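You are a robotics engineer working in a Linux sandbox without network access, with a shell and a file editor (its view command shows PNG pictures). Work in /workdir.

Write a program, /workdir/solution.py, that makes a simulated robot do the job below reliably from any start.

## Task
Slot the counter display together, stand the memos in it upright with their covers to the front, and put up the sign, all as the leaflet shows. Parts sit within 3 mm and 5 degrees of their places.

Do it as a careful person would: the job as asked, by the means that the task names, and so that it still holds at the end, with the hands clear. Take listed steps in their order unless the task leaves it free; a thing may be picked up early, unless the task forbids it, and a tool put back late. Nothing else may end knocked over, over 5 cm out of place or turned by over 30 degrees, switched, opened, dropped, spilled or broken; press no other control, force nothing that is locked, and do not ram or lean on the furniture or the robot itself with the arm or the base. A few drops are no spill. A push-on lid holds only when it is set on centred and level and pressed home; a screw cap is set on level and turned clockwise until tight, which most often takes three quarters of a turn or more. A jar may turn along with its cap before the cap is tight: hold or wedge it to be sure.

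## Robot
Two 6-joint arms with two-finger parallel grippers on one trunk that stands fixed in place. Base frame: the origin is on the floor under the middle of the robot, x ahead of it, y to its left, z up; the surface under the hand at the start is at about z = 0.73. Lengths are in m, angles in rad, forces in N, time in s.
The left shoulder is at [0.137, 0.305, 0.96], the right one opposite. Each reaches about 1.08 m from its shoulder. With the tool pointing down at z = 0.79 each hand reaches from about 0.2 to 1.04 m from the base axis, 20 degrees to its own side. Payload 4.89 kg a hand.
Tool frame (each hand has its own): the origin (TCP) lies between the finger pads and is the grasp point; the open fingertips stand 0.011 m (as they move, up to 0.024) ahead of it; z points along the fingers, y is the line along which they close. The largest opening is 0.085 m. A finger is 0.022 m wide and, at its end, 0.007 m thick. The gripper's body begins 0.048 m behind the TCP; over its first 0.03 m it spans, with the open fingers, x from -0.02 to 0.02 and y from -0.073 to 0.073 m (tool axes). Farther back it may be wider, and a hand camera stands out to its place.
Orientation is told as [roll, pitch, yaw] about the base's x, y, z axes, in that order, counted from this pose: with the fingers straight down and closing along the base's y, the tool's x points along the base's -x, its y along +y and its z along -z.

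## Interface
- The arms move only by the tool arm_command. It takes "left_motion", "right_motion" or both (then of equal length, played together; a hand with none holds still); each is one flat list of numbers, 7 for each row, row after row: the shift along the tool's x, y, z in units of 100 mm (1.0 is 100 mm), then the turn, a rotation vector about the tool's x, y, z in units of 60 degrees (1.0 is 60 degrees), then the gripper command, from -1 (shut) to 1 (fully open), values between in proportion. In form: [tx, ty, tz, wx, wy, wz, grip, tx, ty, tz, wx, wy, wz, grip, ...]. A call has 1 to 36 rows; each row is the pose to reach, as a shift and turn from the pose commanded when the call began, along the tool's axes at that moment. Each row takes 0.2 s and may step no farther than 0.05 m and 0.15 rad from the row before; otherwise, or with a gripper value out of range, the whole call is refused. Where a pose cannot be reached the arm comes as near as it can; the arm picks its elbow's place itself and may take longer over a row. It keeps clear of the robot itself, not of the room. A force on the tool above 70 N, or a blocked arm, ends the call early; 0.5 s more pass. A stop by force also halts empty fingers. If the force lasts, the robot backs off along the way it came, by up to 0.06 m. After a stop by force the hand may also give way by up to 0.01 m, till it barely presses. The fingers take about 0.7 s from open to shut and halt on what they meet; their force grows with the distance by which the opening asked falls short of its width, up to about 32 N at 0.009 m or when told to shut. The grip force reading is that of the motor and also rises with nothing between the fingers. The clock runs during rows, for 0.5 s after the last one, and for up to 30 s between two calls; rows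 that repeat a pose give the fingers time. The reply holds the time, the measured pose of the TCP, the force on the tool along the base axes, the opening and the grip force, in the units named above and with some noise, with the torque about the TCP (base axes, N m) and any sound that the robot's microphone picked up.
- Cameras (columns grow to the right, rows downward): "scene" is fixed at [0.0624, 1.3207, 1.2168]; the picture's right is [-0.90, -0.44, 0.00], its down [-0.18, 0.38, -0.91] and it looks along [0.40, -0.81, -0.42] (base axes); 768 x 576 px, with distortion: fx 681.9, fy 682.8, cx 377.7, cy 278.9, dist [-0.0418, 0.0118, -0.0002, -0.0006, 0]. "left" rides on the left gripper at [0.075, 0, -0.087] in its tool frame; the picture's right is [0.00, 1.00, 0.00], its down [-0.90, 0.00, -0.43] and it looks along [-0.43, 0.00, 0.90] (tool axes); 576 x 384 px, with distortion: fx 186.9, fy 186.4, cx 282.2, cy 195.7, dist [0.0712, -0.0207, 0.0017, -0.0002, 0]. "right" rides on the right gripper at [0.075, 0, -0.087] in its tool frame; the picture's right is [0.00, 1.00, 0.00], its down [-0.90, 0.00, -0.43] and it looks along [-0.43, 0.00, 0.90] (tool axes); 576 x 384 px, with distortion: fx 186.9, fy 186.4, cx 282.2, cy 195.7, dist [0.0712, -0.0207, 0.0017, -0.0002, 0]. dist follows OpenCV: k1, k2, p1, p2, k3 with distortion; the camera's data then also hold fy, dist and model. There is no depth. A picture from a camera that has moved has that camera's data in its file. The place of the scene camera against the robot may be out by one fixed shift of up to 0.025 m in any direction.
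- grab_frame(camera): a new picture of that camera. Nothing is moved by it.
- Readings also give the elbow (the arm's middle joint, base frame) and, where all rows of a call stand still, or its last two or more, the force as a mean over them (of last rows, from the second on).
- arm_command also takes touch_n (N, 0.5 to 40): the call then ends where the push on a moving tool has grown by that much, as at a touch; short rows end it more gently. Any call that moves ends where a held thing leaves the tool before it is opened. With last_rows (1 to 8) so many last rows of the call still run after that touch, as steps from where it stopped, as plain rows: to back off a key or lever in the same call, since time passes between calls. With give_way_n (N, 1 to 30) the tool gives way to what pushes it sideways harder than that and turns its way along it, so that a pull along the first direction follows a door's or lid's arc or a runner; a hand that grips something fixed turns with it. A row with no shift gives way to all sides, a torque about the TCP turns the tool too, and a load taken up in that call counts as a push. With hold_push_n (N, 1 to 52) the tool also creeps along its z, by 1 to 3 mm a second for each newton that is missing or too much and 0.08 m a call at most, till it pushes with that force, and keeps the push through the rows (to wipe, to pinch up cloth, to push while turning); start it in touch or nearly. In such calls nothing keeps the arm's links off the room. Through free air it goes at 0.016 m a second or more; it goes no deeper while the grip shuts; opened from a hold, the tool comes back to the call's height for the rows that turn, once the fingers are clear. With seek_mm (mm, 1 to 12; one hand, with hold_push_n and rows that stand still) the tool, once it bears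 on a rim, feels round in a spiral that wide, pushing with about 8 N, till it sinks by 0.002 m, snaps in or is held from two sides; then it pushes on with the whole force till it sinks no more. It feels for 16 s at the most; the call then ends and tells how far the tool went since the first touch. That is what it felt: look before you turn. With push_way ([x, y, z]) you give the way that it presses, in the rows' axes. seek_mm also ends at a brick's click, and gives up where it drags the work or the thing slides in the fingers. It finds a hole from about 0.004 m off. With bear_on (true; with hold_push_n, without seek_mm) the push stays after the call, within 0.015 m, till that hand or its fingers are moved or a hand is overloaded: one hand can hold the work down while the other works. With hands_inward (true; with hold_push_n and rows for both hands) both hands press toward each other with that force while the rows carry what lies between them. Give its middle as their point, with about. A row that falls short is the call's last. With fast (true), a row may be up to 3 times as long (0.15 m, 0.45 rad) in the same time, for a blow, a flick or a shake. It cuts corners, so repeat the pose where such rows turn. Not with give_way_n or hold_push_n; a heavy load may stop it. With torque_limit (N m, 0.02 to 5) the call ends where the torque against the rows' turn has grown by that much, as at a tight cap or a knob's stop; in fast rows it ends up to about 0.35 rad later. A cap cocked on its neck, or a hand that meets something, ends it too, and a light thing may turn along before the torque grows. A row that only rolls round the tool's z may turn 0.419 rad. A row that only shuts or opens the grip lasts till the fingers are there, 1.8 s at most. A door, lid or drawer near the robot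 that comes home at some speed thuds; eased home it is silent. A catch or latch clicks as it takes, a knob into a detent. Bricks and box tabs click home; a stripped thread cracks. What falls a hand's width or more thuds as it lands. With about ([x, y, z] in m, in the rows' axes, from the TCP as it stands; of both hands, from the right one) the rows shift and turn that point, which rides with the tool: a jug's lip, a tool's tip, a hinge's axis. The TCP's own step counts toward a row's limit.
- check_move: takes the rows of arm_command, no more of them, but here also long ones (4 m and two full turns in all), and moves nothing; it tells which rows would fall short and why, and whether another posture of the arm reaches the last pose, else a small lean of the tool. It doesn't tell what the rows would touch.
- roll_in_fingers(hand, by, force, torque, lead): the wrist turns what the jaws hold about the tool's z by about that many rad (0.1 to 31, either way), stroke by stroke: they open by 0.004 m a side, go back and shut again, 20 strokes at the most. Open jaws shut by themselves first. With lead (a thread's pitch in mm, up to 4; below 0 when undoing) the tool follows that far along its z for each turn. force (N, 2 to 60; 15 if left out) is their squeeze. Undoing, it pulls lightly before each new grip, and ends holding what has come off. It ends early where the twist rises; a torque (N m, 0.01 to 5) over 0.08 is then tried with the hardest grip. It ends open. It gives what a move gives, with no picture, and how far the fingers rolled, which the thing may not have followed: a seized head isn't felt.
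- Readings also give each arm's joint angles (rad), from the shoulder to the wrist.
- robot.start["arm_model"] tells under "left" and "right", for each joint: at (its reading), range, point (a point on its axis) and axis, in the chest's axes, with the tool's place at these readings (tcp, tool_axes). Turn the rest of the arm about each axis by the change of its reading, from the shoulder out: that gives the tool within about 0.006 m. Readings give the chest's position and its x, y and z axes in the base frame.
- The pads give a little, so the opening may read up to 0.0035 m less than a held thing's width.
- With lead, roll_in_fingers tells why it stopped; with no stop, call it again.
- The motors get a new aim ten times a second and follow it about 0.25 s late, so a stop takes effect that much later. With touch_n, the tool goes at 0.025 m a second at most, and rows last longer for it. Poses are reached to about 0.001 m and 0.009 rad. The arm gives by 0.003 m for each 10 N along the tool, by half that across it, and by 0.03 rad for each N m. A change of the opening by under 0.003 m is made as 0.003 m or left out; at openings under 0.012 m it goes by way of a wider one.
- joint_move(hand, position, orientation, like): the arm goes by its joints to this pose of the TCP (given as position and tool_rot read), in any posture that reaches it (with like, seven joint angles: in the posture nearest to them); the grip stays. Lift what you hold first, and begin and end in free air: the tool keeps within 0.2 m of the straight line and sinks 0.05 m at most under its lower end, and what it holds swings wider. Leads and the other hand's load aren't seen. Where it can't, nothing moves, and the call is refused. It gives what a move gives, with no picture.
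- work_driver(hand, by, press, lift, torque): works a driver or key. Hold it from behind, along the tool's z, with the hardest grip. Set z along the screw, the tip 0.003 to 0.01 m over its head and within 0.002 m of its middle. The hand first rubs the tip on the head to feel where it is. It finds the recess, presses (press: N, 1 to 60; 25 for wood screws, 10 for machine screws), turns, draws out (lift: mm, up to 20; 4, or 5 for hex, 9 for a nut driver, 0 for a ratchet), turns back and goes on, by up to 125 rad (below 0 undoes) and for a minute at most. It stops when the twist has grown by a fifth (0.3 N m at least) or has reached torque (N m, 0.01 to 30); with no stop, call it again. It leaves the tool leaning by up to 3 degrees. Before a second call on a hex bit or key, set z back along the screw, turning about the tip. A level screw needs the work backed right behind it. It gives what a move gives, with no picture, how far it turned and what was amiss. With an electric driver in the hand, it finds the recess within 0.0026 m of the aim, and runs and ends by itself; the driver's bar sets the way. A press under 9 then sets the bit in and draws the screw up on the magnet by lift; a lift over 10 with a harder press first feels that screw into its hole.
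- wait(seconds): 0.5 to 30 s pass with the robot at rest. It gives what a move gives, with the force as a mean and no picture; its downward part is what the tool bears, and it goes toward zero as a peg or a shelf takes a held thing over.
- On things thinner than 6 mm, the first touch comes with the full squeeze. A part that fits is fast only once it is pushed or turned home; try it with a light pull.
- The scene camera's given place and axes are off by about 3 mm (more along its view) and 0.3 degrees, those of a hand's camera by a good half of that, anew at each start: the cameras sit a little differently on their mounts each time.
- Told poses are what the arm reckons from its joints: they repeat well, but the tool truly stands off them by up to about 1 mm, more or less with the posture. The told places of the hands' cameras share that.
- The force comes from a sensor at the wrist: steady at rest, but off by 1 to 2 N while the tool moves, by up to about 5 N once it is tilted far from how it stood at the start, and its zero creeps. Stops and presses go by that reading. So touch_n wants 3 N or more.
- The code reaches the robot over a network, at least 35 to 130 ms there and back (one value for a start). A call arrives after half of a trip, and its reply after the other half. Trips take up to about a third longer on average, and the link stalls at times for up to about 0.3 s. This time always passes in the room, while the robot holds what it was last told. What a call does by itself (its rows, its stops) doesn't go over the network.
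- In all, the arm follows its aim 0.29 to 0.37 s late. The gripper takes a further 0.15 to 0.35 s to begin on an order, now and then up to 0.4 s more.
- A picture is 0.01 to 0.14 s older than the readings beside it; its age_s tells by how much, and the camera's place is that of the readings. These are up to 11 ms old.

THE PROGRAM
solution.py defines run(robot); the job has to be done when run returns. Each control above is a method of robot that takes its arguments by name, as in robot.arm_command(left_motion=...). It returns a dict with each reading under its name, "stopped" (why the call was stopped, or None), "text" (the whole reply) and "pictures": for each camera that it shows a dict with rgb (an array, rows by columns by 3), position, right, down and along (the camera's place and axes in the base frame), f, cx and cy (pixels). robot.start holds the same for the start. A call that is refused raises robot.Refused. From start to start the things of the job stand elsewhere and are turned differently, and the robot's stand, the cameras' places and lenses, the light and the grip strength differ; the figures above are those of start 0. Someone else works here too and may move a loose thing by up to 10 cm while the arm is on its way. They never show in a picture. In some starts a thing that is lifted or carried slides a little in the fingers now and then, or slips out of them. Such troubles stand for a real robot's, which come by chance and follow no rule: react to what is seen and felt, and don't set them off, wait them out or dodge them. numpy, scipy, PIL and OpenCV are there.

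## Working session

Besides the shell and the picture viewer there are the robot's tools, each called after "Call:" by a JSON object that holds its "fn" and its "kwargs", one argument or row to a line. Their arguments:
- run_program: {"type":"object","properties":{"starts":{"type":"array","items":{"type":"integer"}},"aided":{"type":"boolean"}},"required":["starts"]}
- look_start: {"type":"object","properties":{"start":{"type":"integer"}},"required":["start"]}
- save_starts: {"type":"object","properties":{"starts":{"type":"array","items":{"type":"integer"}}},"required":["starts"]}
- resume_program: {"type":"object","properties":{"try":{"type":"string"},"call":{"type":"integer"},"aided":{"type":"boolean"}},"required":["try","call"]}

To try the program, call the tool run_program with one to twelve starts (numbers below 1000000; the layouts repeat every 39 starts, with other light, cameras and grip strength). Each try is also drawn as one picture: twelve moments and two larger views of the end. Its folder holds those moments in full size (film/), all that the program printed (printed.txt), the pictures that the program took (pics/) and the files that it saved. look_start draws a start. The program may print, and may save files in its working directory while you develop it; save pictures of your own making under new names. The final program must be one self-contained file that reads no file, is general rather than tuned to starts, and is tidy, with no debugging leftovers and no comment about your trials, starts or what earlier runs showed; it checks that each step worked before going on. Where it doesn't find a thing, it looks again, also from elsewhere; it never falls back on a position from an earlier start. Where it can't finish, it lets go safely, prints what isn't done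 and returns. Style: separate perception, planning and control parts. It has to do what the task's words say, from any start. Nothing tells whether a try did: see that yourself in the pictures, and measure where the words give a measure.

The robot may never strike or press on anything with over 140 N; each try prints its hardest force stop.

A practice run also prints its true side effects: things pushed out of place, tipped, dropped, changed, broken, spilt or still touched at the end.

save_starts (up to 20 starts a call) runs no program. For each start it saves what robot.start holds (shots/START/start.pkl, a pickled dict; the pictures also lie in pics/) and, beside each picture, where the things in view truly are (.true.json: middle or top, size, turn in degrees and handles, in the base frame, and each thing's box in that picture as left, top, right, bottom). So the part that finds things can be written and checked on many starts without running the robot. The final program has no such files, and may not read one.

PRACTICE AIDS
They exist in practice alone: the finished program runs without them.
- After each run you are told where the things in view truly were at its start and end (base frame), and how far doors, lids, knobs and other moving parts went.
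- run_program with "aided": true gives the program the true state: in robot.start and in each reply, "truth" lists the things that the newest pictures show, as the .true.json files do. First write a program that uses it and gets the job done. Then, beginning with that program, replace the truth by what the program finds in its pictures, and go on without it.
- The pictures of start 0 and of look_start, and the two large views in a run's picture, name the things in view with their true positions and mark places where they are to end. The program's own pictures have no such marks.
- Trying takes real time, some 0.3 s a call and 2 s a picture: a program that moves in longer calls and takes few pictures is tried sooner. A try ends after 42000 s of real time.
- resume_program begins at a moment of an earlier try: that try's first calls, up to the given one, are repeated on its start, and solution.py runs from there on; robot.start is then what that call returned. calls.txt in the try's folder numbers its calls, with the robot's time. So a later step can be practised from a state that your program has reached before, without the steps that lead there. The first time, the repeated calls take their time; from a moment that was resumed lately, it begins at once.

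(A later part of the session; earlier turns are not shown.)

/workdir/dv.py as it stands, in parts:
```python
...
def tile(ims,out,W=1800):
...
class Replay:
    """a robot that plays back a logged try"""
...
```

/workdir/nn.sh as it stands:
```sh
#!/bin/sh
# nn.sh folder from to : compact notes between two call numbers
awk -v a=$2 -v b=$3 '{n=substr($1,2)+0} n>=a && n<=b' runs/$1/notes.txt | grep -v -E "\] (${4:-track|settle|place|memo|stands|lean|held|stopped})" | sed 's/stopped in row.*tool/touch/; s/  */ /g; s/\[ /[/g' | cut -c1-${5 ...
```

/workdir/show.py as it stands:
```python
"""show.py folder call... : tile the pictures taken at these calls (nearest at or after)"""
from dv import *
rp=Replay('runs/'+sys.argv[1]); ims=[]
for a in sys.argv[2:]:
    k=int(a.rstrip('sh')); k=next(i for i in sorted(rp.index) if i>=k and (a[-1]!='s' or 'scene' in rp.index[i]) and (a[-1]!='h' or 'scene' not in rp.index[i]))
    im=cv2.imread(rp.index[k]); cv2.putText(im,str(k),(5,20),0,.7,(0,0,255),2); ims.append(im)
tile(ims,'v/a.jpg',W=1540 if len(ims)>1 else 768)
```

Call:
{"fn": "run_program", "kwargs": {
  "starts": [156,158,160,164,167,159,168,157]
}}

```text
start 156: the program ran to its end; ended at 640 s after 347 calls; force stops 0; side effects: w show rail0 is still touched; picture: runs/013_start156/film.png
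truly, at the start (base frame, m): display base middle [0.534, 0.547, 0.766], turned 69.0 degrees; slotted upright middle [0.337, 0.634, 0.789], turned -92.0 degrees; slotted upright middle [0.336, 0.595, 0.789], turned -92.0 degrees; slotted upright middle [0.334, 0.555, 0.789], turned -92.0 degrees; slotted upright middle [0.332, 0.515, 0.789], turned -92.0 degrees; name rail middle [0.496, 0.813, 0.756], turned -18.0 degrees; slotted rail middle [0.507, 0.847, 0.756], turned -18.0 degrees; slotted rail middle [0.518, 0.881, 0.756], turned -18.0 degrees; slotted rail middle [0.529, 0.916, 0.756], turned -18.0 degrees; pocket memo middle [0.476, 0.274, 0.799], turned -99.0 degrees; pocket memo middle [0.352, 0.132, 0.799], turned -72.0 degrees; pocket memo middle [0.393, 0.287, 0.799], turned -99.0 degrees; pocket memo middle [0.432, 0.157, 0.799], turned -72.0 degrees; pocket memo middle [0.352, 0.293, 0.799], turned -99.0 degrees; pocket memo middle [0.518, 0.267, 0.799], turned -99.0 degrees; pocket memo middle [0.392, 0.144, 0.799], turned -72.0 degrees
truly, at the end (base frame, m): display base middle [0.534, 0.556, 0.766], turned 70.0 degrees; slotted upright middle [0.571, 0.443, 0.74], turned 160.0 degrees; slotted upright middle [0.549, 0.597, 0.789], turned 70.0 degrees; slotted upright middle [0.579, 0.68, 0.788], turned 69.0 degrees; slotted upright middle [0.519, 0.515, 0.787], turned 70.0 degrees; name rail middle [0.35, 0.58, 1.137], turned 180.0 degrees; slotted rail middle [0.507, 0.847, 0.756], turned -18.0 degrees; slotted rail middle [0.518, 0.881, 0.756], turned -18.0 degrees; slotted rail middle [0.529, 0.916, 0.756], turned -18.0 degrees; pocket memo middle [0.476, 0.274, 0.799], turned -99.0 degrees; pocket memo middle [0.352, 0.132, 0.799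], turned -72.0 degrees; pocket memo middle [0.393, 0.287, 0.799], turned -99.0 degrees; pocket memo middle [0.432, 0.157, 0.799], turned -72.0 degrees; pocket memo middle [0.352, 0.293, 0.799], turned -99.0 degrees; pocket memo middle [0.518, 0.267, 0.799], turned -99.0 degrees; pocket memo middle [0.392, 0.144, 0.799], turned -72.0 degrees
name rail: the part cannot be brought to its seat as it is held
name rail: the part cannot be brought to its seat as it is held
name rail: the part met something over its seat
name rail: the part met something over its seat
name rail: the part cannot be brought to its seat as it is held
name rail: neither hand can bring the part to its seat
name rail: neither hand can bring the part to its seat
name rail: neither hand can bring the part to its seat
Not done: name rail, rail 1, rail 2, rail 3, orange memo of row 1, teal memo of row 1, purple memo of row 1, orange memo of row 2, teal memo of row 2, purple memo of row 2, orange memo of row 3, teal memo of row 3, purple memo of row 3, sign

start 158: the program did not end by itself; ended at 451 s after 285 calls; force stops 0; side effects: w show rail0 is still touched; picture: runs/013_start158/film.png
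truly, at the start (base frame, m): display base middle [0.488, 0.553, 0.766], turned -78.0 degrees; slotted upright middle [0.331, 0.611, 0.789], turned -81.0 degrees; slotted upright middle [0.337, 0.571, 0.789], turned -81.0 degrees; slotted upright middle [0.343, 0.532, 0.789], turned -81.0 degrees; slotted upright middle [0.349, 0.492, 0.789], turned -81.0 degrees; name rail middle [0.513, 0.817, 0.756], turned 24.0 degrees; slotted rail middle [0.498, 0.85, 0.756], turned 24.0 degrees; slotted rail middle [0.483, 0.883, 0.756], turned 24.0 degrees; slotted rail middle [0.468, 0.916, 0.756], turned 24.0 degrees; pocket memo middle [0.56, 0.312, 0.799], turned -96.0 degrees; pocket memo middle [0.452, 0.075, 0.799], turned -63.0 degrees; pocket memo middle [0.476, 0.321, 0.799], turned -96.0 degrees; pocket memo middle [0.527, 0.113, 0.799], turned -63.0 degrees; pocket memo middle [0.434, 0.326, 0.799], turned -96.0 degrees; pocket memo middle [0.601, 0.308, 0.799], turned -96.0 degrees; pocket memo middle [0.49, 0.094, 0.799], turned -63.0 degrees
truly, at the end (base frame, m): display base middle [0.491, 0.536, 0.766], turned -77.0 degrees; slotted upright middle [0.462, 0.664, 0.79], turned -77.0 degrees; slotted upright middle [0.501, 0.493, 0.787], turned -77.0 degrees; slotted upright middle [0.521, 0.407, 0.787], turned -77.0 degrees; slotted upright middle [0.481, 0.579, 0.787], turned -77.0 degrees; name rail middle [0.462, 0.535, 0.854], turned -78.0 degrees; slotted rail middle [0.498, 0.85, 0.756], turned 24.0 degrees; slotted rail middle [0.483, 0.883, 0.756], turned 24.0 degrees; slotted rail middle [0.468, 0.916, 0.756], turned 24.0 degrees; pocket memo middle [0.56, 0.312, 0.799], turned -96.0 degrees; pocket memo middle [0.476, 0.321, 0.799], turned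 -96.0 degrees; pocket memo middle [0.527, 0.113, 0.799], turned -63.0 degrees; pocket memo middle [0.434, 0.326, 0.799], turned -96.0 degrees; pocket memo middle [0.601, 0.308, 0.799], turned -96.0 degrees; pocket memo middle [0.49, 0.094, 0.799], turned -63.0 degrees; pocket memo middle [0.564, 0.133, 0.799], turned -63.0 degrees
name rail: the part cannot be brought to its seat as it is held

start 160: the program ran to its end; ended at 1116 s after 808 calls; force stops 0; side effects: none; picture: runs/013_start160/film.png
truly, at the start (base frame, m): display base middle [0.563, 0.521, 0.766], turned 93.0 degrees; slotted upright middle [0.339, 0.683, 0.789], turned -72.0 degrees; slotted upright middle [0.351, 0.645, 0.789], turned -72.0 degrees; slotted upright middle [0.363, 0.607, 0.789], turned -72.0 degrees; slotted upright middle [0.376, 0.569, 0.789], turned -72.0 degrees; name rail middle [0.44, 0.784, 0.756], turned -4.0 degrees; slotted rail middle [0.443, 0.819, 0.756], turned -4.0 degrees; slotted rail middle [0.446, 0.855, 0.756], turned -4.0 degrees; slotted rail middle [0.448, 0.891, 0.756], turned -4.0 degrees; pocket memo middle [0.464, 0.282, 0.799], turned -85.0 degrees; pocket memo middle [0.325, 0.146, 0.799], turned -88.0 degrees; pocket memo middle [0.38, 0.274, 0.799], turned -85.0 degrees; pocket memo middle [0.409, 0.149, 0.799], turned -88.0 degrees; pocket memo middle [0.338, 0.27, 0.799], turned -85.0 degrees; pocket memo middle [0.505, 0.286, 0.799], turned -85.0 degrees; pocket memo middle [0.367, 0.147, 0.799], turned -88.0 degrees
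truly, at the end (base frame, m): display base middle [0.553, 0.539, 0.766], turned 97.0 degrees; slotted upright middle [0.57, 0.408, 0.788], turned 98.0 degrees; slotted upright middle [0.547, 0.583, 0.787], turned 98.0 degrees; slotted upright middle [0.538, 0.67, 0.797], turned 97.0 degrees; slotted upright middle [0.559, 0.495, 0.787], turned 97.0 degrees; name rail middle [0.44, 0.784, 0.756], turned -4.0 degrees; slotted rail middle [0.443, 0.819, 0.756], turned -4.0 degrees; slotted rail middle [0.446, 0.855, 0.756], turned -4.0 degrees; slotted rail middle [0.448, 0.891, 0.756], turned -4.0 degrees; pocket memo middle [0.464, 0.282, 0.799], turned -85.0 degrees; pocket memo middle [0.325, 0.146, 0.799], turned -88.0 degrees; pocket memo middle [0.38, 0.274, 0.799], turned -85.0 degrees; pocket memo middle [0.409, 0.149, 0.799], turned -88.0 degrees; pocket memo middle [0.338, 0.27, 0.799], turned -85.0 degrees; pocket memo middle [0.505, 0.286, 0.799], turned -85.0 degrees; pocket memo middle [0.367, 0.147, 0.799], turned -88.0 degrees
upright 1: the part does not go in
upright 1: the part does not go in
upright 1: the part does not go in
upright 1: the part does not go in
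upright 1: the part does not go in
upright 1: the base has been moved
upright 1: the part does not go in
upright 2: the part does not go in
upright 4: the part does not go in
upright 4: the upright has left the fingers
~~~^^
  File "solution.py", line 1947, in do
    if not self.insist(step.name, lambda attempt: self.carry_out(step, attempt)):
           ~~~~~~~~~~~^^^^^^^^^^^^^^^^^^^^^^^^^^^^^^^^^^^^^^^^^^^^^^^^^^^^^^^^^^
  File "solution.py", line 1936, in insist
    action(attempt)
    ~~~~~~^^^^^^^^^
  File "solution.py", line 1947, in <lambda>
    if not self.insist(step.name, lambda attempt: self.carry_out(step, attempt)):
                                                  ~~~~~~~~~~~~~~^^^^^^^^^^^^^^^
  File "solution.py", line 1894, in carry_out
    self.find_fallen(step)
    ~~~~~~~~~~~~~~~~^^^^^^
  File "solution.py", line 1886, in find_fallen
    raise SystemError('dropped')
SystemError: dropped

start 164: the program ran to its end; ended at 483 s after 272 calls; force stops 0; side effects: w show rail0 is still touched; picture: runs/013_start164/film.png
truly, at the start (base frame, m): display base middle [0.637, 0.43, 0.766], turned -91.0 degrees; slotted upright middle [0.465, 0.511, 0.789], turned -81.0 degrees; slotted upright middle [0.472, 0.471, 0.789], turned -81.0 degrees; slotted upright middle [0.478, 0.432, 0.789], turned -81.0 degrees; slotted upright middle [0.485, 0.392, 0.789], turned -81.0 degrees; name rail middle [0.532, 0.676, 0.756], turned 8.0 degrees; slotted rail middle [0.527, 0.712, 0.756], turned 8.0 degrees; slotted rail middle [0.522, 0.748, 0.756], turned 8.0 degrees; slotted rail middle [0.518, 0.783, 0.756], turned 8.0 degrees; pocket memo middle [0.6, 0.203, 0.799], turned -94.0 degrees; pocket memo middle [0.517, 0.047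, 0.799], turned -75.0 degrees; pocket memo middle [0.516, 0.209, 0.799], turned -94.0 degrees; pocket memo middle [0.599, 0.068, 0.799], turned -75.0 degrees; pocket memo middle [0.474, 0.211, 0.799], turned -94.0 degrees; pocket memo middle [0.642, 0.201, 0.799], turned -94.0 degrees; pocket memo middle [0.558, 0.058, 0.799], turned -75.0 degrees
truly, at the end (base frame, m): display base middle [0.637, 0.405, 0.766], turned -89.0 degrees; slotted upright middle [0.634, 0.537, 0.788], turned -88.0 degrees; slotted upright middle [0.638, 0.361, 0.787], turned -89.0 degrees; slotted upright middle [0.64, 0.273, 0.787], turned -89.0 degrees; slotted upright middle [0.636, 0.449, 0.787], turned -89.0 degrees; name rail middle [0.349, 0.579, 1.132], turned 0.0 degrees; slotted rail middle [0.527, 0.712, 0.756], turned 8.0 degrees; slotted rail middle [0.522, 0.748, 0.756], turned 8.0 degrees; slotted rail middle [0.518, 0.783, 0.756], turned 8.0 degrees; pocket memo middle [0.6, 0.2, 0.799], turned -94.0 degrees; pocket memo middle [0.517, 0.047, 0.799], turned -75.0 degrees; pocket memo middle [0.516, 0.209, 0.799], turned -94.0 degrees; pocket memo middle [0.599, 0.068, 0.799], turned -75.0 degrees; pocket memo middle [0.474, 0.211, 0.799], turned -94.0 degrees; pocket memo middle [0.642, 0.201, 0.799], turned -94.0 degrees; pocket memo middle [0.558, 0.058, 0.799], turned -75.0 degrees
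name rail: the part does not go in
name rail: the part cannot be brought to its seat as it is held
name rail: neither hand can bring the part to its seat
name rail: neither hand can bring the part to its seat
name rail: neither hand can bring the part to its seat
name rail: neither hand can bring the part to its seat
name rail: neither hand can bring the part to its seat
name rail: neither hand can bring the part to its seat
Not done: name rail, rail 1, rail 2, rail 3, orange memo of row 1, teal memo of row 1, purple memo of row 1, orange memo of row 2, teal memo of row 2, purple memo of row 2, orange memo of row 3, teal memo of row 3, purple memo of row 3, sign

start 167: the program ran to its end; ended at 639 s after 391 calls; force stops 0; side effects: w show rail0 is still touched; picture: runs/013_start167/film.png
truly, at the start (base frame, m): display base middle [0.485, 0.506, 0.766], turned -74.0 degrees; slotted upright middle [0.339, 0.519, 0.789], turned -102.0 degrees; slotted upright middle [0.331, 0.479, 0.789], turned -102.0 degrees; slotted upright middle [0.323, 0.44, 0.789], turned -102.0 degrees; slotted upright middle [0.315, 0.401, 0.789], turned -102.0 degrees; name rail middle [0.573, 0.763, 0.756], turned 25.0 degrees; slotted rail middle [0.558, 0.795, 0.756], turned 25.0 degrees; slotted rail middle [0.543, 0.828, 0.756], turned 25.0 degrees; slotted rail middle [0.528, 0.861, 0.756], turned 25.0 degrees; pocket memo middle [0.418, 0.245, 0.799], turned -76.0 degrees; pocket memo middle [0.382, 0.099, 0.799], turned -94.0 degrees; pocket memo middle [0.337, 0.225, 0.799], turned -76.0 degrees; pocket memo middle [0.465, 0.093, 0.799], turned -94.0 degrees; pocket memo middle [0.296, 0.215, 0.799], turned -76.0 degrees; pocket memo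 middle [0.459, 0.255, 0.799], turned -76.0 degrees; pocket memo middle [0.423, 0.096, 0.799], turned -94.0 degrees
truly, at the end (base frame, m): display base middle [0.489, 0.493, 0.766], turned -73.0 degrees; slotted upright middle [0.451, 0.619, 0.788], turned -73.0 degrees; slotted upright middle [0.502, 0.451, 0.787], turned -74.0 degrees; slotted upright middle [0.527, 0.367, 0.787], turned -74.0 degrees; slotted upright middle [0.477, 0.536, 0.787], turned -74.0 degrees; name rail middle [0.348, 0.58, 1.133], turned 0.0 degrees; slotted rail middle [0.558, 0.795, 0.756], turned 25.0 degrees; slotted rail middle [0.543, 0.828, 0.756], turned 25.0 degrees; slotted rail middle [0.528, 0.861, 0.756], turned 25.0 degrees; pocket memo middle [0.418, 0.245, 0.799], turned -76.0 degrees; pocket memo middle [0.382, 0.099, 0.799], turned -94.0 degrees; pocket memo middle [0.337, 0.225, 0.799], turned -76.0 degrees; pocket memo middle [0.465, 0.093, 0.799], turned -94.0 degrees; pocket memo middle [0.296, 0.215, 0.799], turned -76.0 degrees; pocket memo middle [0.459, 0.255, 0.799], turned -76.0 degrees; pocket memo middle [0.423, 0.096, 0.799], turned -94.0 degrees
upright 3: the part does not sit in its place
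upright 3: the part does not sit in its place
name rail: the part does not go in
name rail: the part cannot be brought to its seat as it is held
name rail: neither hand can bring the part to its seat
name rail: neither hand can bring the part to its seat
name rail: neither hand can bring the part to its seat
name rail: neither hand can bring the part to its seat
name rail: neither hand can bring the part to its seat
name rail: neither hand can bring the part to its seat
Not done: name rail, rail 1, rail 2, rail 3, orange memo of row 1, teal memo of row 1, purple memo of row 1, orange memo of row 2, teal memo of row 2, purple memo of row 2, orange memo of row 3, teal memo of row 3, purple memo of row 3, sign

start 159: the program ran to its end; ended at 773 s after 438 calls; force stops 0; side effects: w show rail0 is still touched; picture: runs/013_start159/film.png
truly, at the start (base frame, m): display base middle [0.774, 0.092, 0.766], turned -152.0 degrees; slotted upright middle [0.725, 0.265, 0.789], turned -142.0 degrees; slotted upright middle [0.693, 0.24, 0.789], turned -142.0 degrees; slotted upright middle [0.662, 0.215, 0.789], turned -142.0 degrees; slotted upright middle [0.631, 0.19, 0.789], turned -142.0 degrees; name rail middle [1.047, 0.223, 0.756], turned -25.0 degrees; slotted rail middle [1.062, 0.256, 0.756], turned -25.0 degrees; slotted rail middle [1.077, 0.288, 0.756], turned -25.0 degrees; slotted rail middle [1.092, 0.321, 0.756], turned -25.0 degrees; pocket memo middle [0.6, -0.059, 0.799], turned -132.0 degrees; pocket memo middle [0.402, -0.044, 0.799], turned -135.0 degrees; pocket memo middle [0.537, -0.003, 0.799], turned -132.0 degrees; pocket memo middle [0.461, -0.104, 0.799], turned -135.0 degrees; pocket memo middle [0.506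, 0.025, 0.799], turned -132.0 degrees; pocket memo middle [0.631, -0.087, 0.799], turned -132.0 degrees; pocket memo middle [0.431, -0.074, 0.799], turned -135.0 degrees
truly, at the end (base frame, m): display base middle [0.748, 0.062, 0.766], turned -151.0 degrees; slotted upright middle [0.863, 0.126, 0.788], turned -150.0 degrees; slotted upright middle [0.709, 0.041, 0.787], turned -152.0 degrees; slotted upright middle [0.632, -0.002, 0.788], turned -152.0 degrees; slotted upright middle [0.786, 0.083, 0.787], turned -151.0 degrees; name rail middle [0.352, 0.579, 1.131], turned 1.0 degrees; slotted rail middle [1.062, 0.256, 0.756], turned -25.0 degrees; slotted rail middle [1.077, 0.288, 0.756], turned -25.0 degrees; slotted rail middle [1.092, 0.321, 0.756], turned -25.0 degrees; pocket memo middle [0.588, -0.07, 0.799], turned -134.0 degrees; pocket memo middle [0.402, -0.044, 0.799], turned -135.0 degrees; pocket memo middle [0.533, -0.006, 0.799], turned -135.0 degrees; pocket memo middle [0.461, -0.104, 0.799], turned -135.0 degrees; pocket memo middle [0.504, 0.024, 0.799], turned -135.0 degrees; pocket memo middle [0.623, -0.095, 0.799], turned -135.0 degrees; pocket memo middle [0.431, -0.074, 0.799], turned -135.0 degrees
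name rail: the part does not go in
name rail: the part cannot be brought to its seat as it is held
name rail: the part does not go in
name rail: the base has been moved
name rail: the fingers shut on nothing
name rail: the part does not go in
name rail: the part does not go in
name rail: the part cannot be brought to its seat as it is held
Not done: name rail, rail 1, rail 2, rail 3, orange memo of row 1, teal memo of row 1, purple memo of row 1, orange memo of row 2, teal memo of row 2, purple memo of row 2, orange memo of row 3, teal memo of row 3, purple memo of row 3, sign

start 168: the program ran to its end; ended at 642 s after 356 calls; force stops 0; side effects: none; picture: runs/013_start168/film.png
truly, at the start (base frame, m): display base middle [0.817, -0.131, 0.766], turned -126.0 degrees; slotted upright middle [0.713, 0.023, 0.789], turned -120.0 degrees; slotted upright middle [0.693, -0.011, 0.789], turned -120.0 degrees; slotted upright middle [0.673, -0.046, 0.789], turned -120.0 degrees; slotted upright middle [0.654, -0.081, 0.789], turned -120.0 degrees; name rail middle [0.959, 0.105, 0.756], turned -34.0 degrees; slotted rail middle [0.979, 0.134, 0.756], turned -34.0 degrees; slotted rail middle [0.999, 0.164, 0.756], turned -34.0 degrees; slotted rail middle [1.02, 0.194, 0.756], turned -34.0 degrees; pocket memo middle [0.631, -0.309, 0.799], turned -144.0 degrees; pocket memo middle [0.522, -0.355, 0.799], turned -173.0 degrees; pocket memo middle [0.582, -0.241, 0.799], turned -144.0 degrees; pocket memo middle [0.533, -0.438, 0.799], turned -173.0 degrees; pocket memo middle [0.557, -0.207, 0.799], turned -144.0 degrees; pocket memo middle [0.655, -0.343, 0.799], turned -144.0 degrees; pocket memo middle [0.528, -0.397, 0.799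], turned -173.0 degrees
truly, at the end (base frame, m): display base middle [0.777, -0.114, 0.766], turned -104.0 degrees; slotted upright middle [0.809, 0.014, 0.787], turned -104.0 degrees; slotted upright middle [0.766, -0.157, 0.787], turned -104.0 degrees; slotted upright middle [0.745, -0.242, 0.787], turned -104.0 degrees; slotted upright middle [0.788, -0.071, 0.787], turned -104.0 degrees; name rail middle [0.749, -0.107, 0.762], turned -104.0 degrees; slotted rail middle [0.979, 0.134, 0.756], turned -34.0 degrees; slotted rail middle [1.0, 0.164, 0.756], turned -34.0 degrees; slotted rail middle [1.02, 0.194, 0.756], turned -34.0 degrees; pocket memo middle [0.631, -0.309, 0.799], turned -144.0 degrees; pocket memo middle [0.522, -0.355, 0.799], turned -173.0 degrees; pocket memo middle [0.582, -0.241, 0.799], turned -144.0 degrees; pocket memo middle [0.533, -0.438, 0.799], turned -173.0 degrees; pocket memo middle [0.557, -0.207, 0.799], turned -144.0 degrees; pocket memo middle [0.655, -0.343, 0.799], turned -144.0 degrees; pocket memo middle [0.528, -0.397, 0.799], turned -173.0 degrees
name rail: the rail rack was hard to see
rail 1: the rail rack was hard to see
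rail 1: the rail rack was hard to see
rail 1: the rail rack was hard to see
rail 1: the rail rack was hard to see
rail 1: the rail rack was hard to see
rail 1: the rail rack was hard to see
rail 1: the rail rack was hard to see
rail 1: the rail rack was hard to see
Not done: rail 1, rail 2, rail 3, orange memo of row 1, teal memo of row 1, purple memo of row 1, orange memo of row 2, teal memo of row 2, purple memo of row 2, orange memo of row 3, teal memo of row 3, purple memo of row 3, sign

start 157: the program ran to its end; ended at 1299 s after 700 calls; force stops 0; side effects: none; picture: runs/013_start157/film.png
truly, at the start (base frame, m): display base middle [0.832, -0.041, 0.766], turned 53.0 degrees; slotted upright middle [0.777, 0.08, 0.789], turned -153.0 degrees; slotted upright middle [0.741, 0.061, 0.789], turned -153.0 degrees; slotted upright middle [0.706, 0.043, 0.789], turned -153.0 degrees; slotted upright middle [0.67, 0.025, 0.789], turned -153.0 degrees; name rail middle [0.926, 0.202, 0.756], turned -50.0 degrees; slotted rail middle [0.954, 0.225, 0.756], turned -50.0 degrees; slotted rail middle [0.981, 0.248, 0.756], turned -50.0 degrees; slotted rail middle [1.009, 0.271, 0.756], turned -50.0 degrees; pocket memo middle [0.593, -0.221, 0.799], turned -136.0 degrees; pocket memo middle [0.479, -0.313, 0.799], turned -110.0 degrees; pocket memo middle [0.534, -0.161, 0.799], turned -136.0 degrees; pocket memo middle [0.557, -0.343, 0.799], turned -110.0 degrees; pocket memo middle [0.505, -0.131, 0.799], turned -136.0 degrees; pocket memo middle [0.623, -0.25, 0.799], turned -136.0 degrees; pocket memo middle [0.518, -0.328, 0.799], turned -110.0 degrees
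truly, at the end (base frame, m): display base middle [0.716, -0.011, 0.766], turned 91.0 degrees; slotted upright middle [0.719, -0.143, 0.787], turned 91.0 degrees; slotted upright middle [0.715, 0.033, 0.787], turned 91.0 degrees; slotted upright middle [0.713, 0.12, 0.789], turned 91.0 degrees; slotted upright middle [0.717, -0.055, 0.787], turned 91.0 degrees; name rail middle [0.744, -0.011, 0.763], turned 91.0 degrees; slotted rail middle [0.725, -0.011, 0.793], turned 91.0 degrees; slotted rail middle [0.706, -0.012, 0.825], turned 91.0 degrees; slotted rail middle [0.671, -0.011, 0.835], turned -97.0 degrees; pocket memo middle [0.593, -0.221, 0.799], turned -136.0 degrees; pocket memo middle [0.479, -0.313, 0.799], turned -110.0 degrees; pocket memo middle [0.534, -0.161, 0.799], turned -136.0 degrees; pocket memo middle [0.557, -0.343, 0.799], turned -110.0 degrees; pocket memo middle [0.505, -0.131, 0.799], turned -136.0 degrees; pocket memo middle [0.623, -0.25, 0.799], turned -136.0 degrees; pocket memo middle [0.518, -0.328, 0.799], turned -110.0 degrees
upright 1: the part does not go in
upright 2: the upright has left the fingers
upright 4: the upright rack was hard to see
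name rail: the part does not go in
rail 2: the rail rack has been moved
rail 3: the part does not go in
rail 3: the part cannot be brought to its seat as it is held
rail 3: the part does not go in
rail 3: the rail has left the fingers
~~~^^
  File "solution.py", line 1947, in do
    if not self.insist(step.name, lambda attempt: self.carry_out(step, attempt)):
           ~~~~~~~~~~~^^^^^^^^^^^^^^^^^^^^^^^^^^^^^^^^^^^^^^^^^^^^^^^^^^^^^^^^^^
  File "solution.py", line 1936, in insist
    action(attempt)
    ~~~~~~^^^^^^^^^
  File "solution.py", line 1947, in <lambda>
    if not self.insist(step.name, lambda attempt: self.carry_out(step, attempt)):
                                                  ~~~~~~~~~~~~~~^^^^^^^^^^^^^^^
  File "solution.py", line 1894, in carry_out
    self.find_fallen(step)
    ~~~~~~~~~~~~~~~~^^^^^^
  File "solution.py", line 1886, in find_fallen
    raise SystemError('dropped')
SystemError: dropped
```

```bash
cd /workdir && ./nn.sh 013_start164 0 272 'settle|place|memo|lean|stopped' 210 | head -120
```

```text
[23] track short memo rack 0.84 801 [-4.85 0.95 -0.28] | 0.85 366 [1.6 -5. -1.5] | 0.84 435 [1.6 -5. -1.5]
[27] track long memo rack 0.80 900 [-0.37 2.5 -0.18] | 0.79 446 [0. -1.3 3.1] | 0.81 454 [0. -1.3 3.1]
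[31] track upright rack 0.71 1979 [3.32 1.26 0.52] | 0.71 965 [2.8 0.5 0.5] | 0.71 1014 [2.8 0.5 0.5]
[35] track base 0.83 1440 [6.18 5.01 0.15] | 0.85 901 [-5.9 1.7 0.9] | 0.79 539 [-5.9 1.7 0.9]
[39] track rail rack 0.80 1684 [0.84 -0.16 0.24] | 0.76 862 [-1.1 2.1 1.9] | 0.85 822 [-1.1 2.1 1.9]
[39] track long memo rack 0.65 1805 [2.24 -1.94 0.14] | 0.77 452 [-2.9 -1.1 0.6] | 0.72 449 [-2.9 -1.1 0.6] | 0.43 561 [-2.9 -1.1 0.6]
[39] track short memo rack 0.74 1805 [0.57 1.98 -0.11] | 0.79 470 [3.9 -3.5 -0.7] | 0.73 366 [3.9 -3.5 -0.7] | 0.76 473 [3.9 -3.5 -0.7]
[39] lettering 0.31703 0.254231
[39] mounts [0.46 0.06 0.1 0.02 0.08 0.1 ] [-0.09 3.55 0.02 0.06 -0.02 -0.02] 0.68 17011
[39] rail rack [524.72 729.74 730. -0. -0. 7.73] 0.64 447
[39] long memo rack [557.75 206.07 730. 0. 0. -93.65] 0.67 392
[39] short memo rack [578.2 62.65 730. 0. -0. -75.39] 0.72 233
[39] upright rack [474.75 452.8 730. 0. -0. 9.44] 0.64 272
[39] base [637.2 428.21 730. -0. 0. -90.77] 0.61 4860
[39] leaflet [733.29 329.35 730. 0. -0. -98.11] 0.43 547
[41] scene camera [-10.11 -10.2 15.8 -0.04 -0.02 -0.01] 0.79 3649
[41] == upright 1 left [19. 0. 101.85 0. 180. 0. ]
[44] track upright rack 0.75 968 [0.17 -0.36 0. ] | 0.75 968 [0. -0. 0.1]
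[44] stands 0.82/1542 0.80/563 0.79/95 0.74/1878 0.82/1502 0.35/119
[46] track upright rack 0.73 890 [-0.55 0.3 0.11] | 0.73 890 [-0. -0.2 0.5]
[51] gripped 4.10 [0.3 -0.1 0.2] [0.14 0.5 0.45 0.29 0.25 -0.36]
[53] lifted [0.2 -0.3 0. ] 0.71 755 0.72 758
[54] watcher [-79.18 -313.83 204.46]
[59] track base 0.75 2113 [-1.34 -0.13 -0.04] | 0.78 835 [0.1 -0.2 0.3] | 0.68 386 [-0.6 -1.1 -1.1] | 0.77 892 [-0.2 0. -0.3]
[59] stands 0.75/1929 0.79/583 0.82/116 0.69/1481 0.75/2113 0.44/177
[59] locate upright 0.70 0.66 [0.45 0.15 0.04 -0.16 0.03 -0.07] 0.80/93 0.63/171 0.72/161
[59] held 0.67 [0.03 0.01 0.07 0.05 0.07 0.01] [0.33 0.14 0.15 0.1 0.14 0.15]
[63] track base 0.74 2049 [-0.2 -0.19 0. ] | 0.75 786 [0.1 -0.2 0.3] | 0.67 374 [-0.4 -0.9 -1.2] | 0.76 889 [-0.1 0.2 -0.4]
[63] stands 0.73/1883 0.80/539 0.82/114 0.66/1425 0.74/2049 0.46/159
[63] locate upright 0.73 0.69 [-0.48 0.26 -0.38 0.01 0.43 -0. ] 0.86/93 0.73/174 0.67/160
[63] held 0.85 [-0.04 0.02 -0.12 0.15 0.05 0.15] [0.33 0.14 0.15 0.1 0.14 0.15]
[64] aimed (0, 0) [0.08 -0.16 -0.08 0.06 0.21 0.22]
[68] track base 0.74 1912 [-0.01 0.12 -0.02] | 0.74 717 [0.1 -0.2 0.4] | 0.68 333 [-0.4 -1. -1.3] | 0.77 862 [-0.2 0.1 -0.4]
[68] locate upright 0.76 0.72 [0.1 0.16 0.59 0.26 -0.32 -0.33] 0.84/93 0.77/158 0.71/146
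[68] held 1.08 [0.04 0.01 -0. 0.11 -0.03 -0.05] [0.33 0.14 0.16 0.11 0.15 0.15]
[68] lowered False 46.04 [-0.06 0.23 44.93 0.31 -1.75 -0.54] [-0.6 1.6 3.3]
[72] track base 0.73 1663 [-0.33 0.13 0.05] | 0.74 551 [0.1 -0.3 0.5] | 0.69 283 [-0.6 -1.1 -1.1] | 0.74 829 [-0.3 0.1 -0.4]
[72] locate upright 0.80 0.76 [-1.43 -0.05 0.64 -0.21 1. 0.18] 0.87/100 0.73/124 0.81/109
[72] held 1.92 [-0.05 -0.01 0.01 -0.09 0.12 0.06] [0.34 0.14 0.17 0.11 0.17 0.16]
[72] lowered True 0.98 [-0.64 0.06 0.55 0.13 0.68 -0.17] [0.8 0.3 1.8]
[77] track base 0.75 2249 [0.14 -0.17 -0. ] | 0.77 814 [0.1 -0.3 0.4] | 0.71 446 [-0.5 -1.2 -0.9] | 0.75 989 [-0.1 0.1 -0.2]
[77] locate upright 0.78 0.74 [-0.14 -0.02 0.04 -0.01 0.13 -0.05] 0.91/134 0.70/164 0.76/153
[77] sits upright 0.78 [-0.2 -0.03 0.64] 0.86 [0.09 0.47 -0.23]
[77] == upright 2 left [27. 0. 101.85 0. 180. 0. ]
[82] track upright rack 0.72 818 [0.1 -0.41 0.12] | 0.72 818 [-0. -0.1 0.3]
[82] stands 0.80/1541 0.82/948 0.83/276 0.73/1572 0.78/1427 0.34/147
[84] track upright rack 0.71 812 [0.04 0.16 0.04] | 0.71 812 [-0.1 -0.3 0.6]
[88] gripped 4.10 [-0.2 -0.1 0.2] [0.41 0.01 0.44 -0. 0.27 0.04]
[90] lifted [-0.1 0.3 -0.6] 0.71 683 0.70 687
[91] watcher [-79.68 -313.87 223.58]
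[95] track base 0.75 2398 [0.19 -0.25 0. ] | 0.77 826 [0.2 -0.2 0.2] | 0.68 574 [-0.7 -0.8 -1.2] | 0.78 998 [0.2 0.1 -0.3]
[95] stands 0.75/1938 0.79/867 0.85/338 0.68/1362 0.75/2398 0.45/238
[95] locate upright 0.66 0.62 [-0.39 0.06 0.29 -0.22 0.13 -0.08] 0.78/103 0.59/175 0.67/176
[95] held 0.56 [0.05 -0.01 -0.02 -0.03 0.02 -0.06] [0.33 0.14 0.16 0.11 0.14 0.14]
[99] track base 0.73 2235 [0.11 0.01 0. ] | 0.75 873 [0.2 -0.3 0.5] | 0.63 409 [-0.5 -0.5 -1.8] | 0.76 953 [0.1 0.1 -0.2]
[99] stands 0.75/1783 0.78/692 0.87/300 0.65/1221 0.73/2235 0.45/206
[99] locate upright 0.73 0.69 [-0.3 -0.13 -0.08 0.06 -0.12 -0.06] 0.82/102 0.70/178 0.71/176
[99] held 0.59 [0.14 -0.02 -0.03 -0.09 -0.07 -0.08] [0.32 0.14 0.15 0.1 0.14 0.14]
[100] aimed (0, 0) [-0.17 -0.23 0. 0.02 0.09 0. ]
[104] track base 0.75 2181 [-0.03 0.14 -0.01] | 0.76 860 [0.1 -0.3 0.5] | 0.70 386 [-0.6 -0.8 -1.4] | 0.76 935 [-0. 0.2 -0.4]
[104] locate upright 0.77 0.73 [0.22 0.03 0.04 0.11 0.17 -0.11] 0.87/103 0.76/160 0.73/159
[104] held 0.59 [0.05 0. -0.02 0.02 0.04 -0.01] [0.32 0.14 0.15 0.11 0.14 0.15]
[104] lowered False 44.63 [-0.57 -0.3 43.87 0.16 -1.2 -0.11] [-0.2 0.3 2.8]
[108] track base 0.74 2183 [-0.2 0.04 0.01] | 0.74 818 [0.1 -0.3 0.6] | 0.73 451 [-0.7 -0.6 -1.6] | 0.74 914 [-0.2 0.1 -0.6]
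[108] locate upright 0.79 0.75 [-2.52 0.24 1.27 -0.2 1.55 -0.22] 0.87/106 0.73/134 0.79/130
[108] held 3.40 [-0.04 0. 0.05 0.07 0.03 -0.03] [0.32 0.14 0.16 0.11 0.14 0.16]
[108] lowered True 7.13 [-0.98 -0.22 6.35 0.02 1.23 -0.47] [0.3 0. 1.4]
[112] track base 0.74 2200 [0.17 -0.06 0. ] | 0.77 816 [0.2 -0.3 0.6] | 0.65 432 [-0.7 -0.8 -1.6] | 0.77 952 [-0. 0.1 -0.2]
[112] stands 0.76/1798 0.79/691 0.88/302 0.68/1221 0.74/2200 0.44/208
[112] locate upright 0.75 0.71 [0.91 -0.18 -0.35 0.15 -0.55 0.18] 0.83/108 0.71/176 0.73/174
[112] held 1.19 [0.08 -0.02 -0.1 -0.08 -0.02 0.02] [0.32 0.14 0.14 0.1 0.13 0.14]
[114] aimed (0, 0) [-0.22 0.28 0.04 0.1 0.16 -0.15]
[118] track base 0.75 2198 [-0.03 0.11 0.01] | 0.76 873 [0.1 -0.4 0.6] | 0.69 388 [-0.8 -0.8 -1.4] | 0.76 937 [-0.2 0.2 -0.3]
[118] locate upright 0.78 0.74 [0.05 -0.02 -0.42 -0.18 0.06 0.09] 0.86/106 0.78/160 0.73/159
[118] held 0.62 [0.05 -0.01 -0.03 -0.04 0.01 -0.01] [0.32 0.14 0.15 0.1 0.14 0.15]
[118] lowered False 44.56 [-0.53 -0.23 43.74 -0.12 -1.28 -0.07] [0.3 -0.2 2.6]
[122] track base 0.74 2157 [0.09 -0.05 0.01] | 0.75 801 [0.2 -0.4 0.6] | 0.72 446 [-0.8 -0.8 -1.5] | 0.74 910 [-0.1 0.1 -0.1]
[122] locate upright 0.80 0.76 [-1.54 -0.09 1.2 0.05 0.82 0.1 ] 0.86/105 0.76/126 0.79/124
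[122] held 2.31 [-0.05 -0.01 0.02 -0.02 0.02 0.01] [0.33 0.14 0.16 0.11 0.16 0.16]
[122] lowered True 1.39 [-0.88 -0.06 0.83 0.13 0.88 -0.07] [0. 0. 1.3]
[127] track base 0.75 2641 [0.23 -0.21 -0.01] | 0.78 937 [0. -0.4 0.7] | 0.74 631 [-0.6 -1.4 -0.8] | 0.74 1073 [0.1 0. -0.6]
[127] locate upright 0.79 0.75 [-0.14 -0.07 0.12 -0.05 0.13 -0.06] 0.87/126 0.77/166 0.74/161
[127] sits upright 0.79 [-0.14 -0.22 0.93] 1.21 [-0.02 0.62 -0.08]
[127] == upright 3 left [19. 0. 101.85 0. 180. 0. ]
[131] track upright rack 0.76 633 [-0.1 0.14 -0.05] | 0.76 633 [-0. -0.1 0.3]
[131] stands 0.81/1576 0.80/687 0.85/189 0.75/1267 0.79/1540 0.35/137
[133] track upright rack 0.76 617 [0.05 -0.05 0.01] | 0.76 617 [-0. -0.2 0.4]
[138] gripped 4.10 [0.1 -0.3 -0.1] [0.34 0.06 -0.25 0.29 0.09 -0.23]
[140] lifted [-0.3 0. -0.3] 0.75 482 0.72 488
[141] watcher [-79.08 -313.64 224.38]
[145] track base 0.76 2699 [0.22 -0.1 -0. ] | 0.76 949 [0.1 -0.3 0.4] | 0.71 672 [-0.6 -1.5 -0.8] | 0.78 1078 [0.2 -0.1 -0.4]
[145] stands 0.73/1798 0.77/1282 0.80/489 0.70/1084 0.76/2699 0.40/279
[145] locate upright 0.67 0.63 [-0.08 0.13 -0.34 -0.09 0.34 -0.12] 0.80/93 0.61/171 0.66/161
[145] held 0.81 [0.05 0.01 -0.07 0.06 -0.01 -0.01] [0.34 0.14 0.17 0.11 0.14 0.15]
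[149] track base 0.74 2454 [-0.45 0.04 0.04] | 0.75 951 [0.1 -0.3 0.5] | 0.68 497 [-0.8 -1.4 -1.1] | 0.76 1006 [0. 0.1 -0.7]
[149] stands 0.71/1605 0.75/1137 0.83/355 0.68/956 0.74/2454 0.40/258
[149] locate upright 0.77 0.73 [-0.28 0.01 0.36 -0.11 -0.16 -0.1 ] 0.88/93 0.79/174 0.67/161
[149] held 0.76 [-0.05 0. -0.01 -0.02 0.06 -0.03] [0.32 0.14 0.15 0.11 0.14 0.15]
[152] aimed (0, 0) [-0.51 0.26 0.34 -0.03 0.15 0.12]
[156] track base 0.74 2511 [0.3 -0.04 -0. ] | 0.73 953 [0.1 -0.4 0.7] | 0.73 551 [-0.8 -1.4 -1.1] | 0.74 1007 [0.1 0. -0.3]
[156] locate upright 0.78 0.74 [-0.07 -0.23 0.1 -0.01 0.17 0.2 ] 0.88/93 0.78/154 0.73/144
[156] held 0.43 [0. -0.02 0.02 -0.13 0.04 -0.02] [0.33 0.14 0.16 0.11 0.15 0.16]
[156] lowered False 45.81 [0.07 -0.06 45.09 -0.17 -1.14 0.3 ] [-0.2 -0.3 4.8]
[160] track base 0.72 2467 [-0.01 0.2 -0.03] | 0.73 887 [0.1 -0.4 0.6] | 0.72 593 [-1.2 -1.5 -1. ] | 0.72 987 [-0.1 0.1 -0.3]
[160] locate upright 0.83 0.79 [-1.35 0.06 0.59 0.01 0.62 -0.09] 0.87/98 0.80/124 0.83/110
[160] held 1.68 [-0.01 -0.01 0.08 0.01 -0.03 -0.01] [0.33 0.14 0.17 0.12 0.17 0.17]
[160] lowered True 0.82 [-0.62 -0.24 0.54 -0.16 0.43 0.22] [0.5 -0.3 0.1]
[165] track base 0.74 2999 [0.19 -0.14 -0. ] | 0.75 1079 [0.1 -0.4 0.7] | 0.75 775 [-0.8 -2.1 -0.8] | 0.73 1145 [0.1 -0. -0.5]
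[165] locate upright 0.80 0.76 [-0.07 -0.08 0.06 -0.06 0.06 -0.03] 0.89/134 0.80/166 0.73/159
[165] sits upright 0.80 [-0.26 -0.24 0.83] 0.92 [-0.19 0.18 0.09]
[165] == upright 4 left [19. 0. 101.85 0. 180. 0. ]
[169] track upright rack 0.73 439 [0.01 -0.13 0.06] | 0.73 439 [-0. -0.1 0.3]
[169] stands 0.81/1605 0.80/825 0.85/225 0.73/917 0.75/1781 0.33/143
[171] track upright rack 0.76 446 [0.25 0.16 0.01] | 0.76 446 [-0. -0.2 0.5]
[175] gripped 4.10 [0.1 -0.1 0.2] [-0.8 0.24 -0.15 0.12 0.15 -0.28]
[177] lifted [0.4 0.4 -0.3] 0.78 314 0.73 315
[178] watcher [2.74 -247.63 199.01]
[182] track base 0.73 2642 [-0.06 -0.17 0.06] | 0.72 1014 [0.2 -0.3 0.6] | 0.72 473 [0. 0.5 -1.1] | 0.75 1155 [0.2 0.1 -0.1]
[182] stands 0.73/1291 0.80/1316 0.74/783 0.65/556 0.73/2642 0.40/312
[182] locate upright 0.74 0.70 [-0.31 0.06 -0.25 -0.25 0.16 -0.06] 0.81/95 0.71/150 0.72/166
```

```bash
cd /workdir && ./nn.sh 013_start164 182 272 'settle|place|memo|lean|track|stands' 170 | head -70
```

```text
[182] locate upright 0.74 0.70 [-0.31 0.06 -0.25 -0.25 0.16 -0.06] 0.81/95 0.71/150 0.72/166
[182] held 0.61 [0.05 -0. -0. -0.04 -0.01 -0.04] [0.33 0.14 0.17 0.11 0.11 0.16]
[186] locate upright 0.79 0.75 [0.1 -0.12 -0.02 0.06 0.02 0.02] 0.86/95 0.81/134 0.72/166
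[186] held 0.25 [0.06 -0.01 0.04 -0.05 -0.04 -0.06] [0.33 0.14 0.16 0.11 0.13 0.16]
[188] aimed (0, 0) [0.1 -0.29 -0.25 -0.17 0.16 0.14]
[192] locate upright 0.76 0.72 [-0.3 -0.11 -0.42 0.13 -0. 0.06] 0.88/95 0.73/129 0.70/150
[192] held 0.62 [0.04 -0. 0.04 -0.02 -0.02 -0. ] [0.33 0.14 0.17 0.11 0.15 0.16]
[192] lowered False 45.48 [-0.33 -0.14 44.61 -0.07 -1.36 0.22] [-0.1 -0.1 3. ]
[193] stopped touch got [0. 0.7 1.6]
[196] locate upright 0.74 0.70 [-0.14 0.19 0.88 -0.04 0.1 -0.26] 0.86/94 0.65/100 0.71/114
[196] held 1.02 [-0.09 0.01 -0.06 0.07 0.04 -0.05] [0.35 0.14 0.19 0.12 0.18 0.17]
[196] lowered True 0.61 [-0.49 -0.35 0.56 -0.16 0.08 -0.17] [0. 0.7 1.6]
[201] locate upright 0.74 0.70 [-0.03 -0.04 0.01 -0.03 -0. -0.03] 0.88/136 0.66/125 0.69/162
[201] sits upright 0.74 [-0.4 0.02 0.29] 0.29 [-0.2 0. -0.03]
[201] == name rail left [0. 0. 47.85 0. 180. 0. ]
[210] gripped 4.10 [0.2 0. 0.4] [0.84 0.12 -1.15 -0.23 0.4 -0.04]
[212] lifted [0.4 -0.1 -0.5] 0.84 315 0.83 329
[213] watcher [165.69 -277.7 187.06]
[218] locate name rail 0.78 0.74 [1.76 0.25 0.17 -0.18 0.1 -0.06] 0.86/48 0.86/241 0.68/225
[218] held 1.95 [0.06 -0.01 0.18 -0.16 -0.02 0.04] [0.33 0.14 0.12 0.16 0.05 0.06]
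[222] locate name rail 0.84 0.80 [0.17 -0.01 -0.55 -0.09 0.04 -0.06] 0.88/51 0.84/211 0.82/209
[222] held 0.70 [-0.1 -0.02 0.04 -0.12 -0.03 -0. ] [0.32 0.14 0.12 0.15 0.06 0.06]
[225] aimed (0, 0) [0.03 0.28 0.16 0.08 -0.03 -0.19]
[229] locate name rail 0.71 0.80 [-0.9 -0.02 0.88 0.04 2.92 -0.12] 0.87/49 0.86/156 0.81/193
[229] held 8.27 [-0.07 -0.01 -0.04 -0.02 -0.01 -0.01] [0.32 0.14 0.13 0.15 0.07 0.06]
[229] lowered False 35.00 [-0.06 0.36 27.19 -0. 3.11 -0.35] [0.4 -1.5 4.1]
[233] locate name rail 0.32 0.35 [2.05 -0.03 -14.24 -0.08 -1.3 0.27] 0.88/56 0.32/212 0.34/232
[233] locate name rail 0.39 0.42 0.24 0.23 0.78 0.28 0.26 0.21 [5.3 0.03 14.16 -0.1 -13.92 -0.01] 0.89/54 0.89/235 0.81/178
[233] held 39.66 [-0.03 -0.01 -0.01 -0.11 -0.02 -0. ] [0.32 0.14 0.14 0.15 0.06 0.06]
[234] aimed (0, 0) [-0.15 -0.31 0.6 -0.12 -0.16 -0.1 ]
[238] locate name rail 0.71 0.80 [-1.32 0.04 0.31 0.08 3.06 -0.3 ] 0.86/57 0.87/152 0.80/176
[238] held 8.13 [-0.07 -0.01 -0.04 0.06 -0.04 -0.04] [0.33 0.14 0.13 0.15 0.07 0.06]
[238] lowered False 34.59 [-0.47 -0.14 26.39 0.13 3.27 -0.34] [1.4 -2.4 3.4]
[242] locate name rail 0.31 0.35 [1.13 -0.08 -13.02 0.17 -1.38 0.22] 0.88/54 0.32/212 0.33/232
[242] locate name rail 0.39 0.42 0.25 0.25 0.79 0.30 0.22 0.20 [5.97 0.1 12.99 -0.2 -13.86 0.11] 0.89/67 0.88/234 0.84/175
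[242] held 39.58 [0. -0.01 0.05 -0.16 -0.04 0.02] [0.32 0.14 0.14 0.15 0.06 0.06]
[244] aimed (0, 1) [-0.12 -0.34 -0.07 -0.23 0.07 0.04]
[248] locate name rail 0.76 0.78 [-1.09 -0.06 0.17 0.11 2.93 -0.13] 0.85/61 0.84/160 0.79/166
[248] held 7.59 [0.01 -0.01 -0. -0. -0.02 -0.04] [0.33 0.14 0.14 0.15 0.07 0.06]
[248] lowered False 35.25 [0.05 0.66 27.04 -0.17 3.27 -0.23] [-0.5 1.6 3.9]
[249] TROUBLE name rail the part does not go in
[253] watcher [159.39 -281.37 187.15]
[258] locate name rail 0.29 0.34 [6.6 0.01 -4.41 0.07 -1.19 -0.02] 0.63/64 0.30/241 0.39/200
[258] locate name rail 0.38 0.37 0.24 0.28 0.79 0.31 0.23 0.26 [1.92 0.13 4.98 0.16 -16.73 -0.24] 0.90/72 0.90/178 0.82/165
[258] held 46.35 [-0.09 -0. 0.03 0.07 -0.07 -0.01] [0.33 0.14 0.17 0.15 0.06 0.06]
[258] TROUBLE name rail the part cannot be brought to its seat as it is held
[259] TROUBLE name rail neither hand can bring the part to its seat
[260] TROUBLE name rail neither hand can bring the part to its seat
[261] TROUBLE name rail neither hand can bring the part to its seat
[262] TROUBLE name rail neither hand can bring the part to its seat
[263] TROUBLE name rail neither hand can bring the part to its seat
[264] TROUBLE name rail neither hand can bring the part to its seat
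[271] locate upright 0.74 0.70 [-0.04 0.05 0.05 0.05 0.02 0.1 ] 0.72/170 0.75/143 0.76/166
[271] sits upright 0.74 [-0.28 -0.1 0.76] 0.77 [0.17 -0. 0.36]
[271] locate upright 0.73 0.69 [-0.09 -0.03 0.06 -0.04 0.09 -0.08] 0.68/168 0.81/90 0.73/164
[271] sits upright 0.73 [-0.08 0.21 0.52] 0.69 [-0.02 0.36 -0.47]
[271] locate upright 0.79 0.75 [-0.04 -0.02 0.05 -0.02 0.03 0.04] 0.87/144 0.72/143 0.77/163
[271] sits upright 0.79 [-0.14 -0.12 0.47] 0.51 [-0.21 0.06 0.29]
[271] locate upright 0.75 0.71 [-0.07 0. 0.03 -0. 0.03 -0.04] 0.75/168 0.77/157 0.74/164
[271] sits upright 0.75 [-0.25 -0.08 0.26] 0.28 [0.12 0.04 -0.08]
[272] real 861.27 cpu 83.67
```

```bash
cd /workdir && cat > crop.py <<'EOF'
"""crop.py folder call x0 y0 x1 y1 scale ... : enlarged crops"""
from dv import *
rp=Replay('runs/'+sys.argv[1]); ims=[]
for a in sys.argv[2:]:
    k,x0,y0,x1,y1,s=map(int,a.split(','))
    im=cv2.imread(rp.index[k])[y0:y1,x0:x1]; im=cv2.resize(im,None,fx=s,fy=s,interpolation=cv2.INTER_CUBIC); cv2.putText(im,str(k),(5,20),0,.7,(0,0,255),2); ims.append(im)
tile(ims,'v/a.jpg',W=min(1540,sum(i.shape[1] for i in ims)))
EOF
python3 show.py 013_start164 227 228
```

```text
(no output)
```

View /workdir/v/a.jpg

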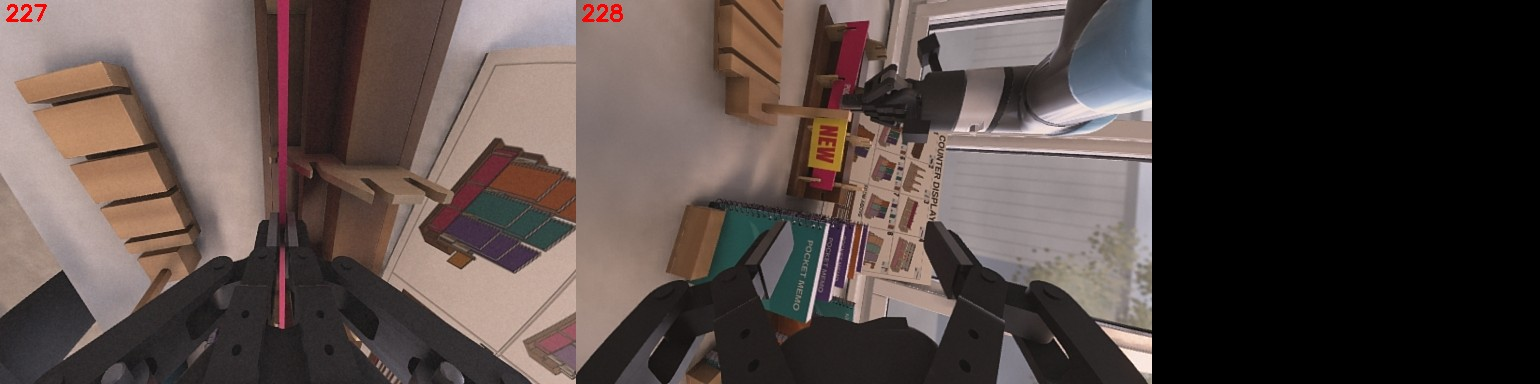

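```bash
cd /workdir && python3 - <<'EOF'
from dv import *
rp=Replay('runs/013_start164'); ims=[]
for k in (221,228,232):
    im=cv2.imread(rp.index[k])[0:215,200:340]; im=cv2.rotate(im,cv2.ROTATE_90_COUNTERCLOCKWISE); im=cv2.resize(np.clip(im*1.3,0,255).astype(np.uint8),None,fx=3.5,fy=3.5,interpolation=cv2.INTER_CUBIC); ims.append(im)
tile(ims,'v/a.jpg',W=1510)
EOF
```

```text
(no output)
```

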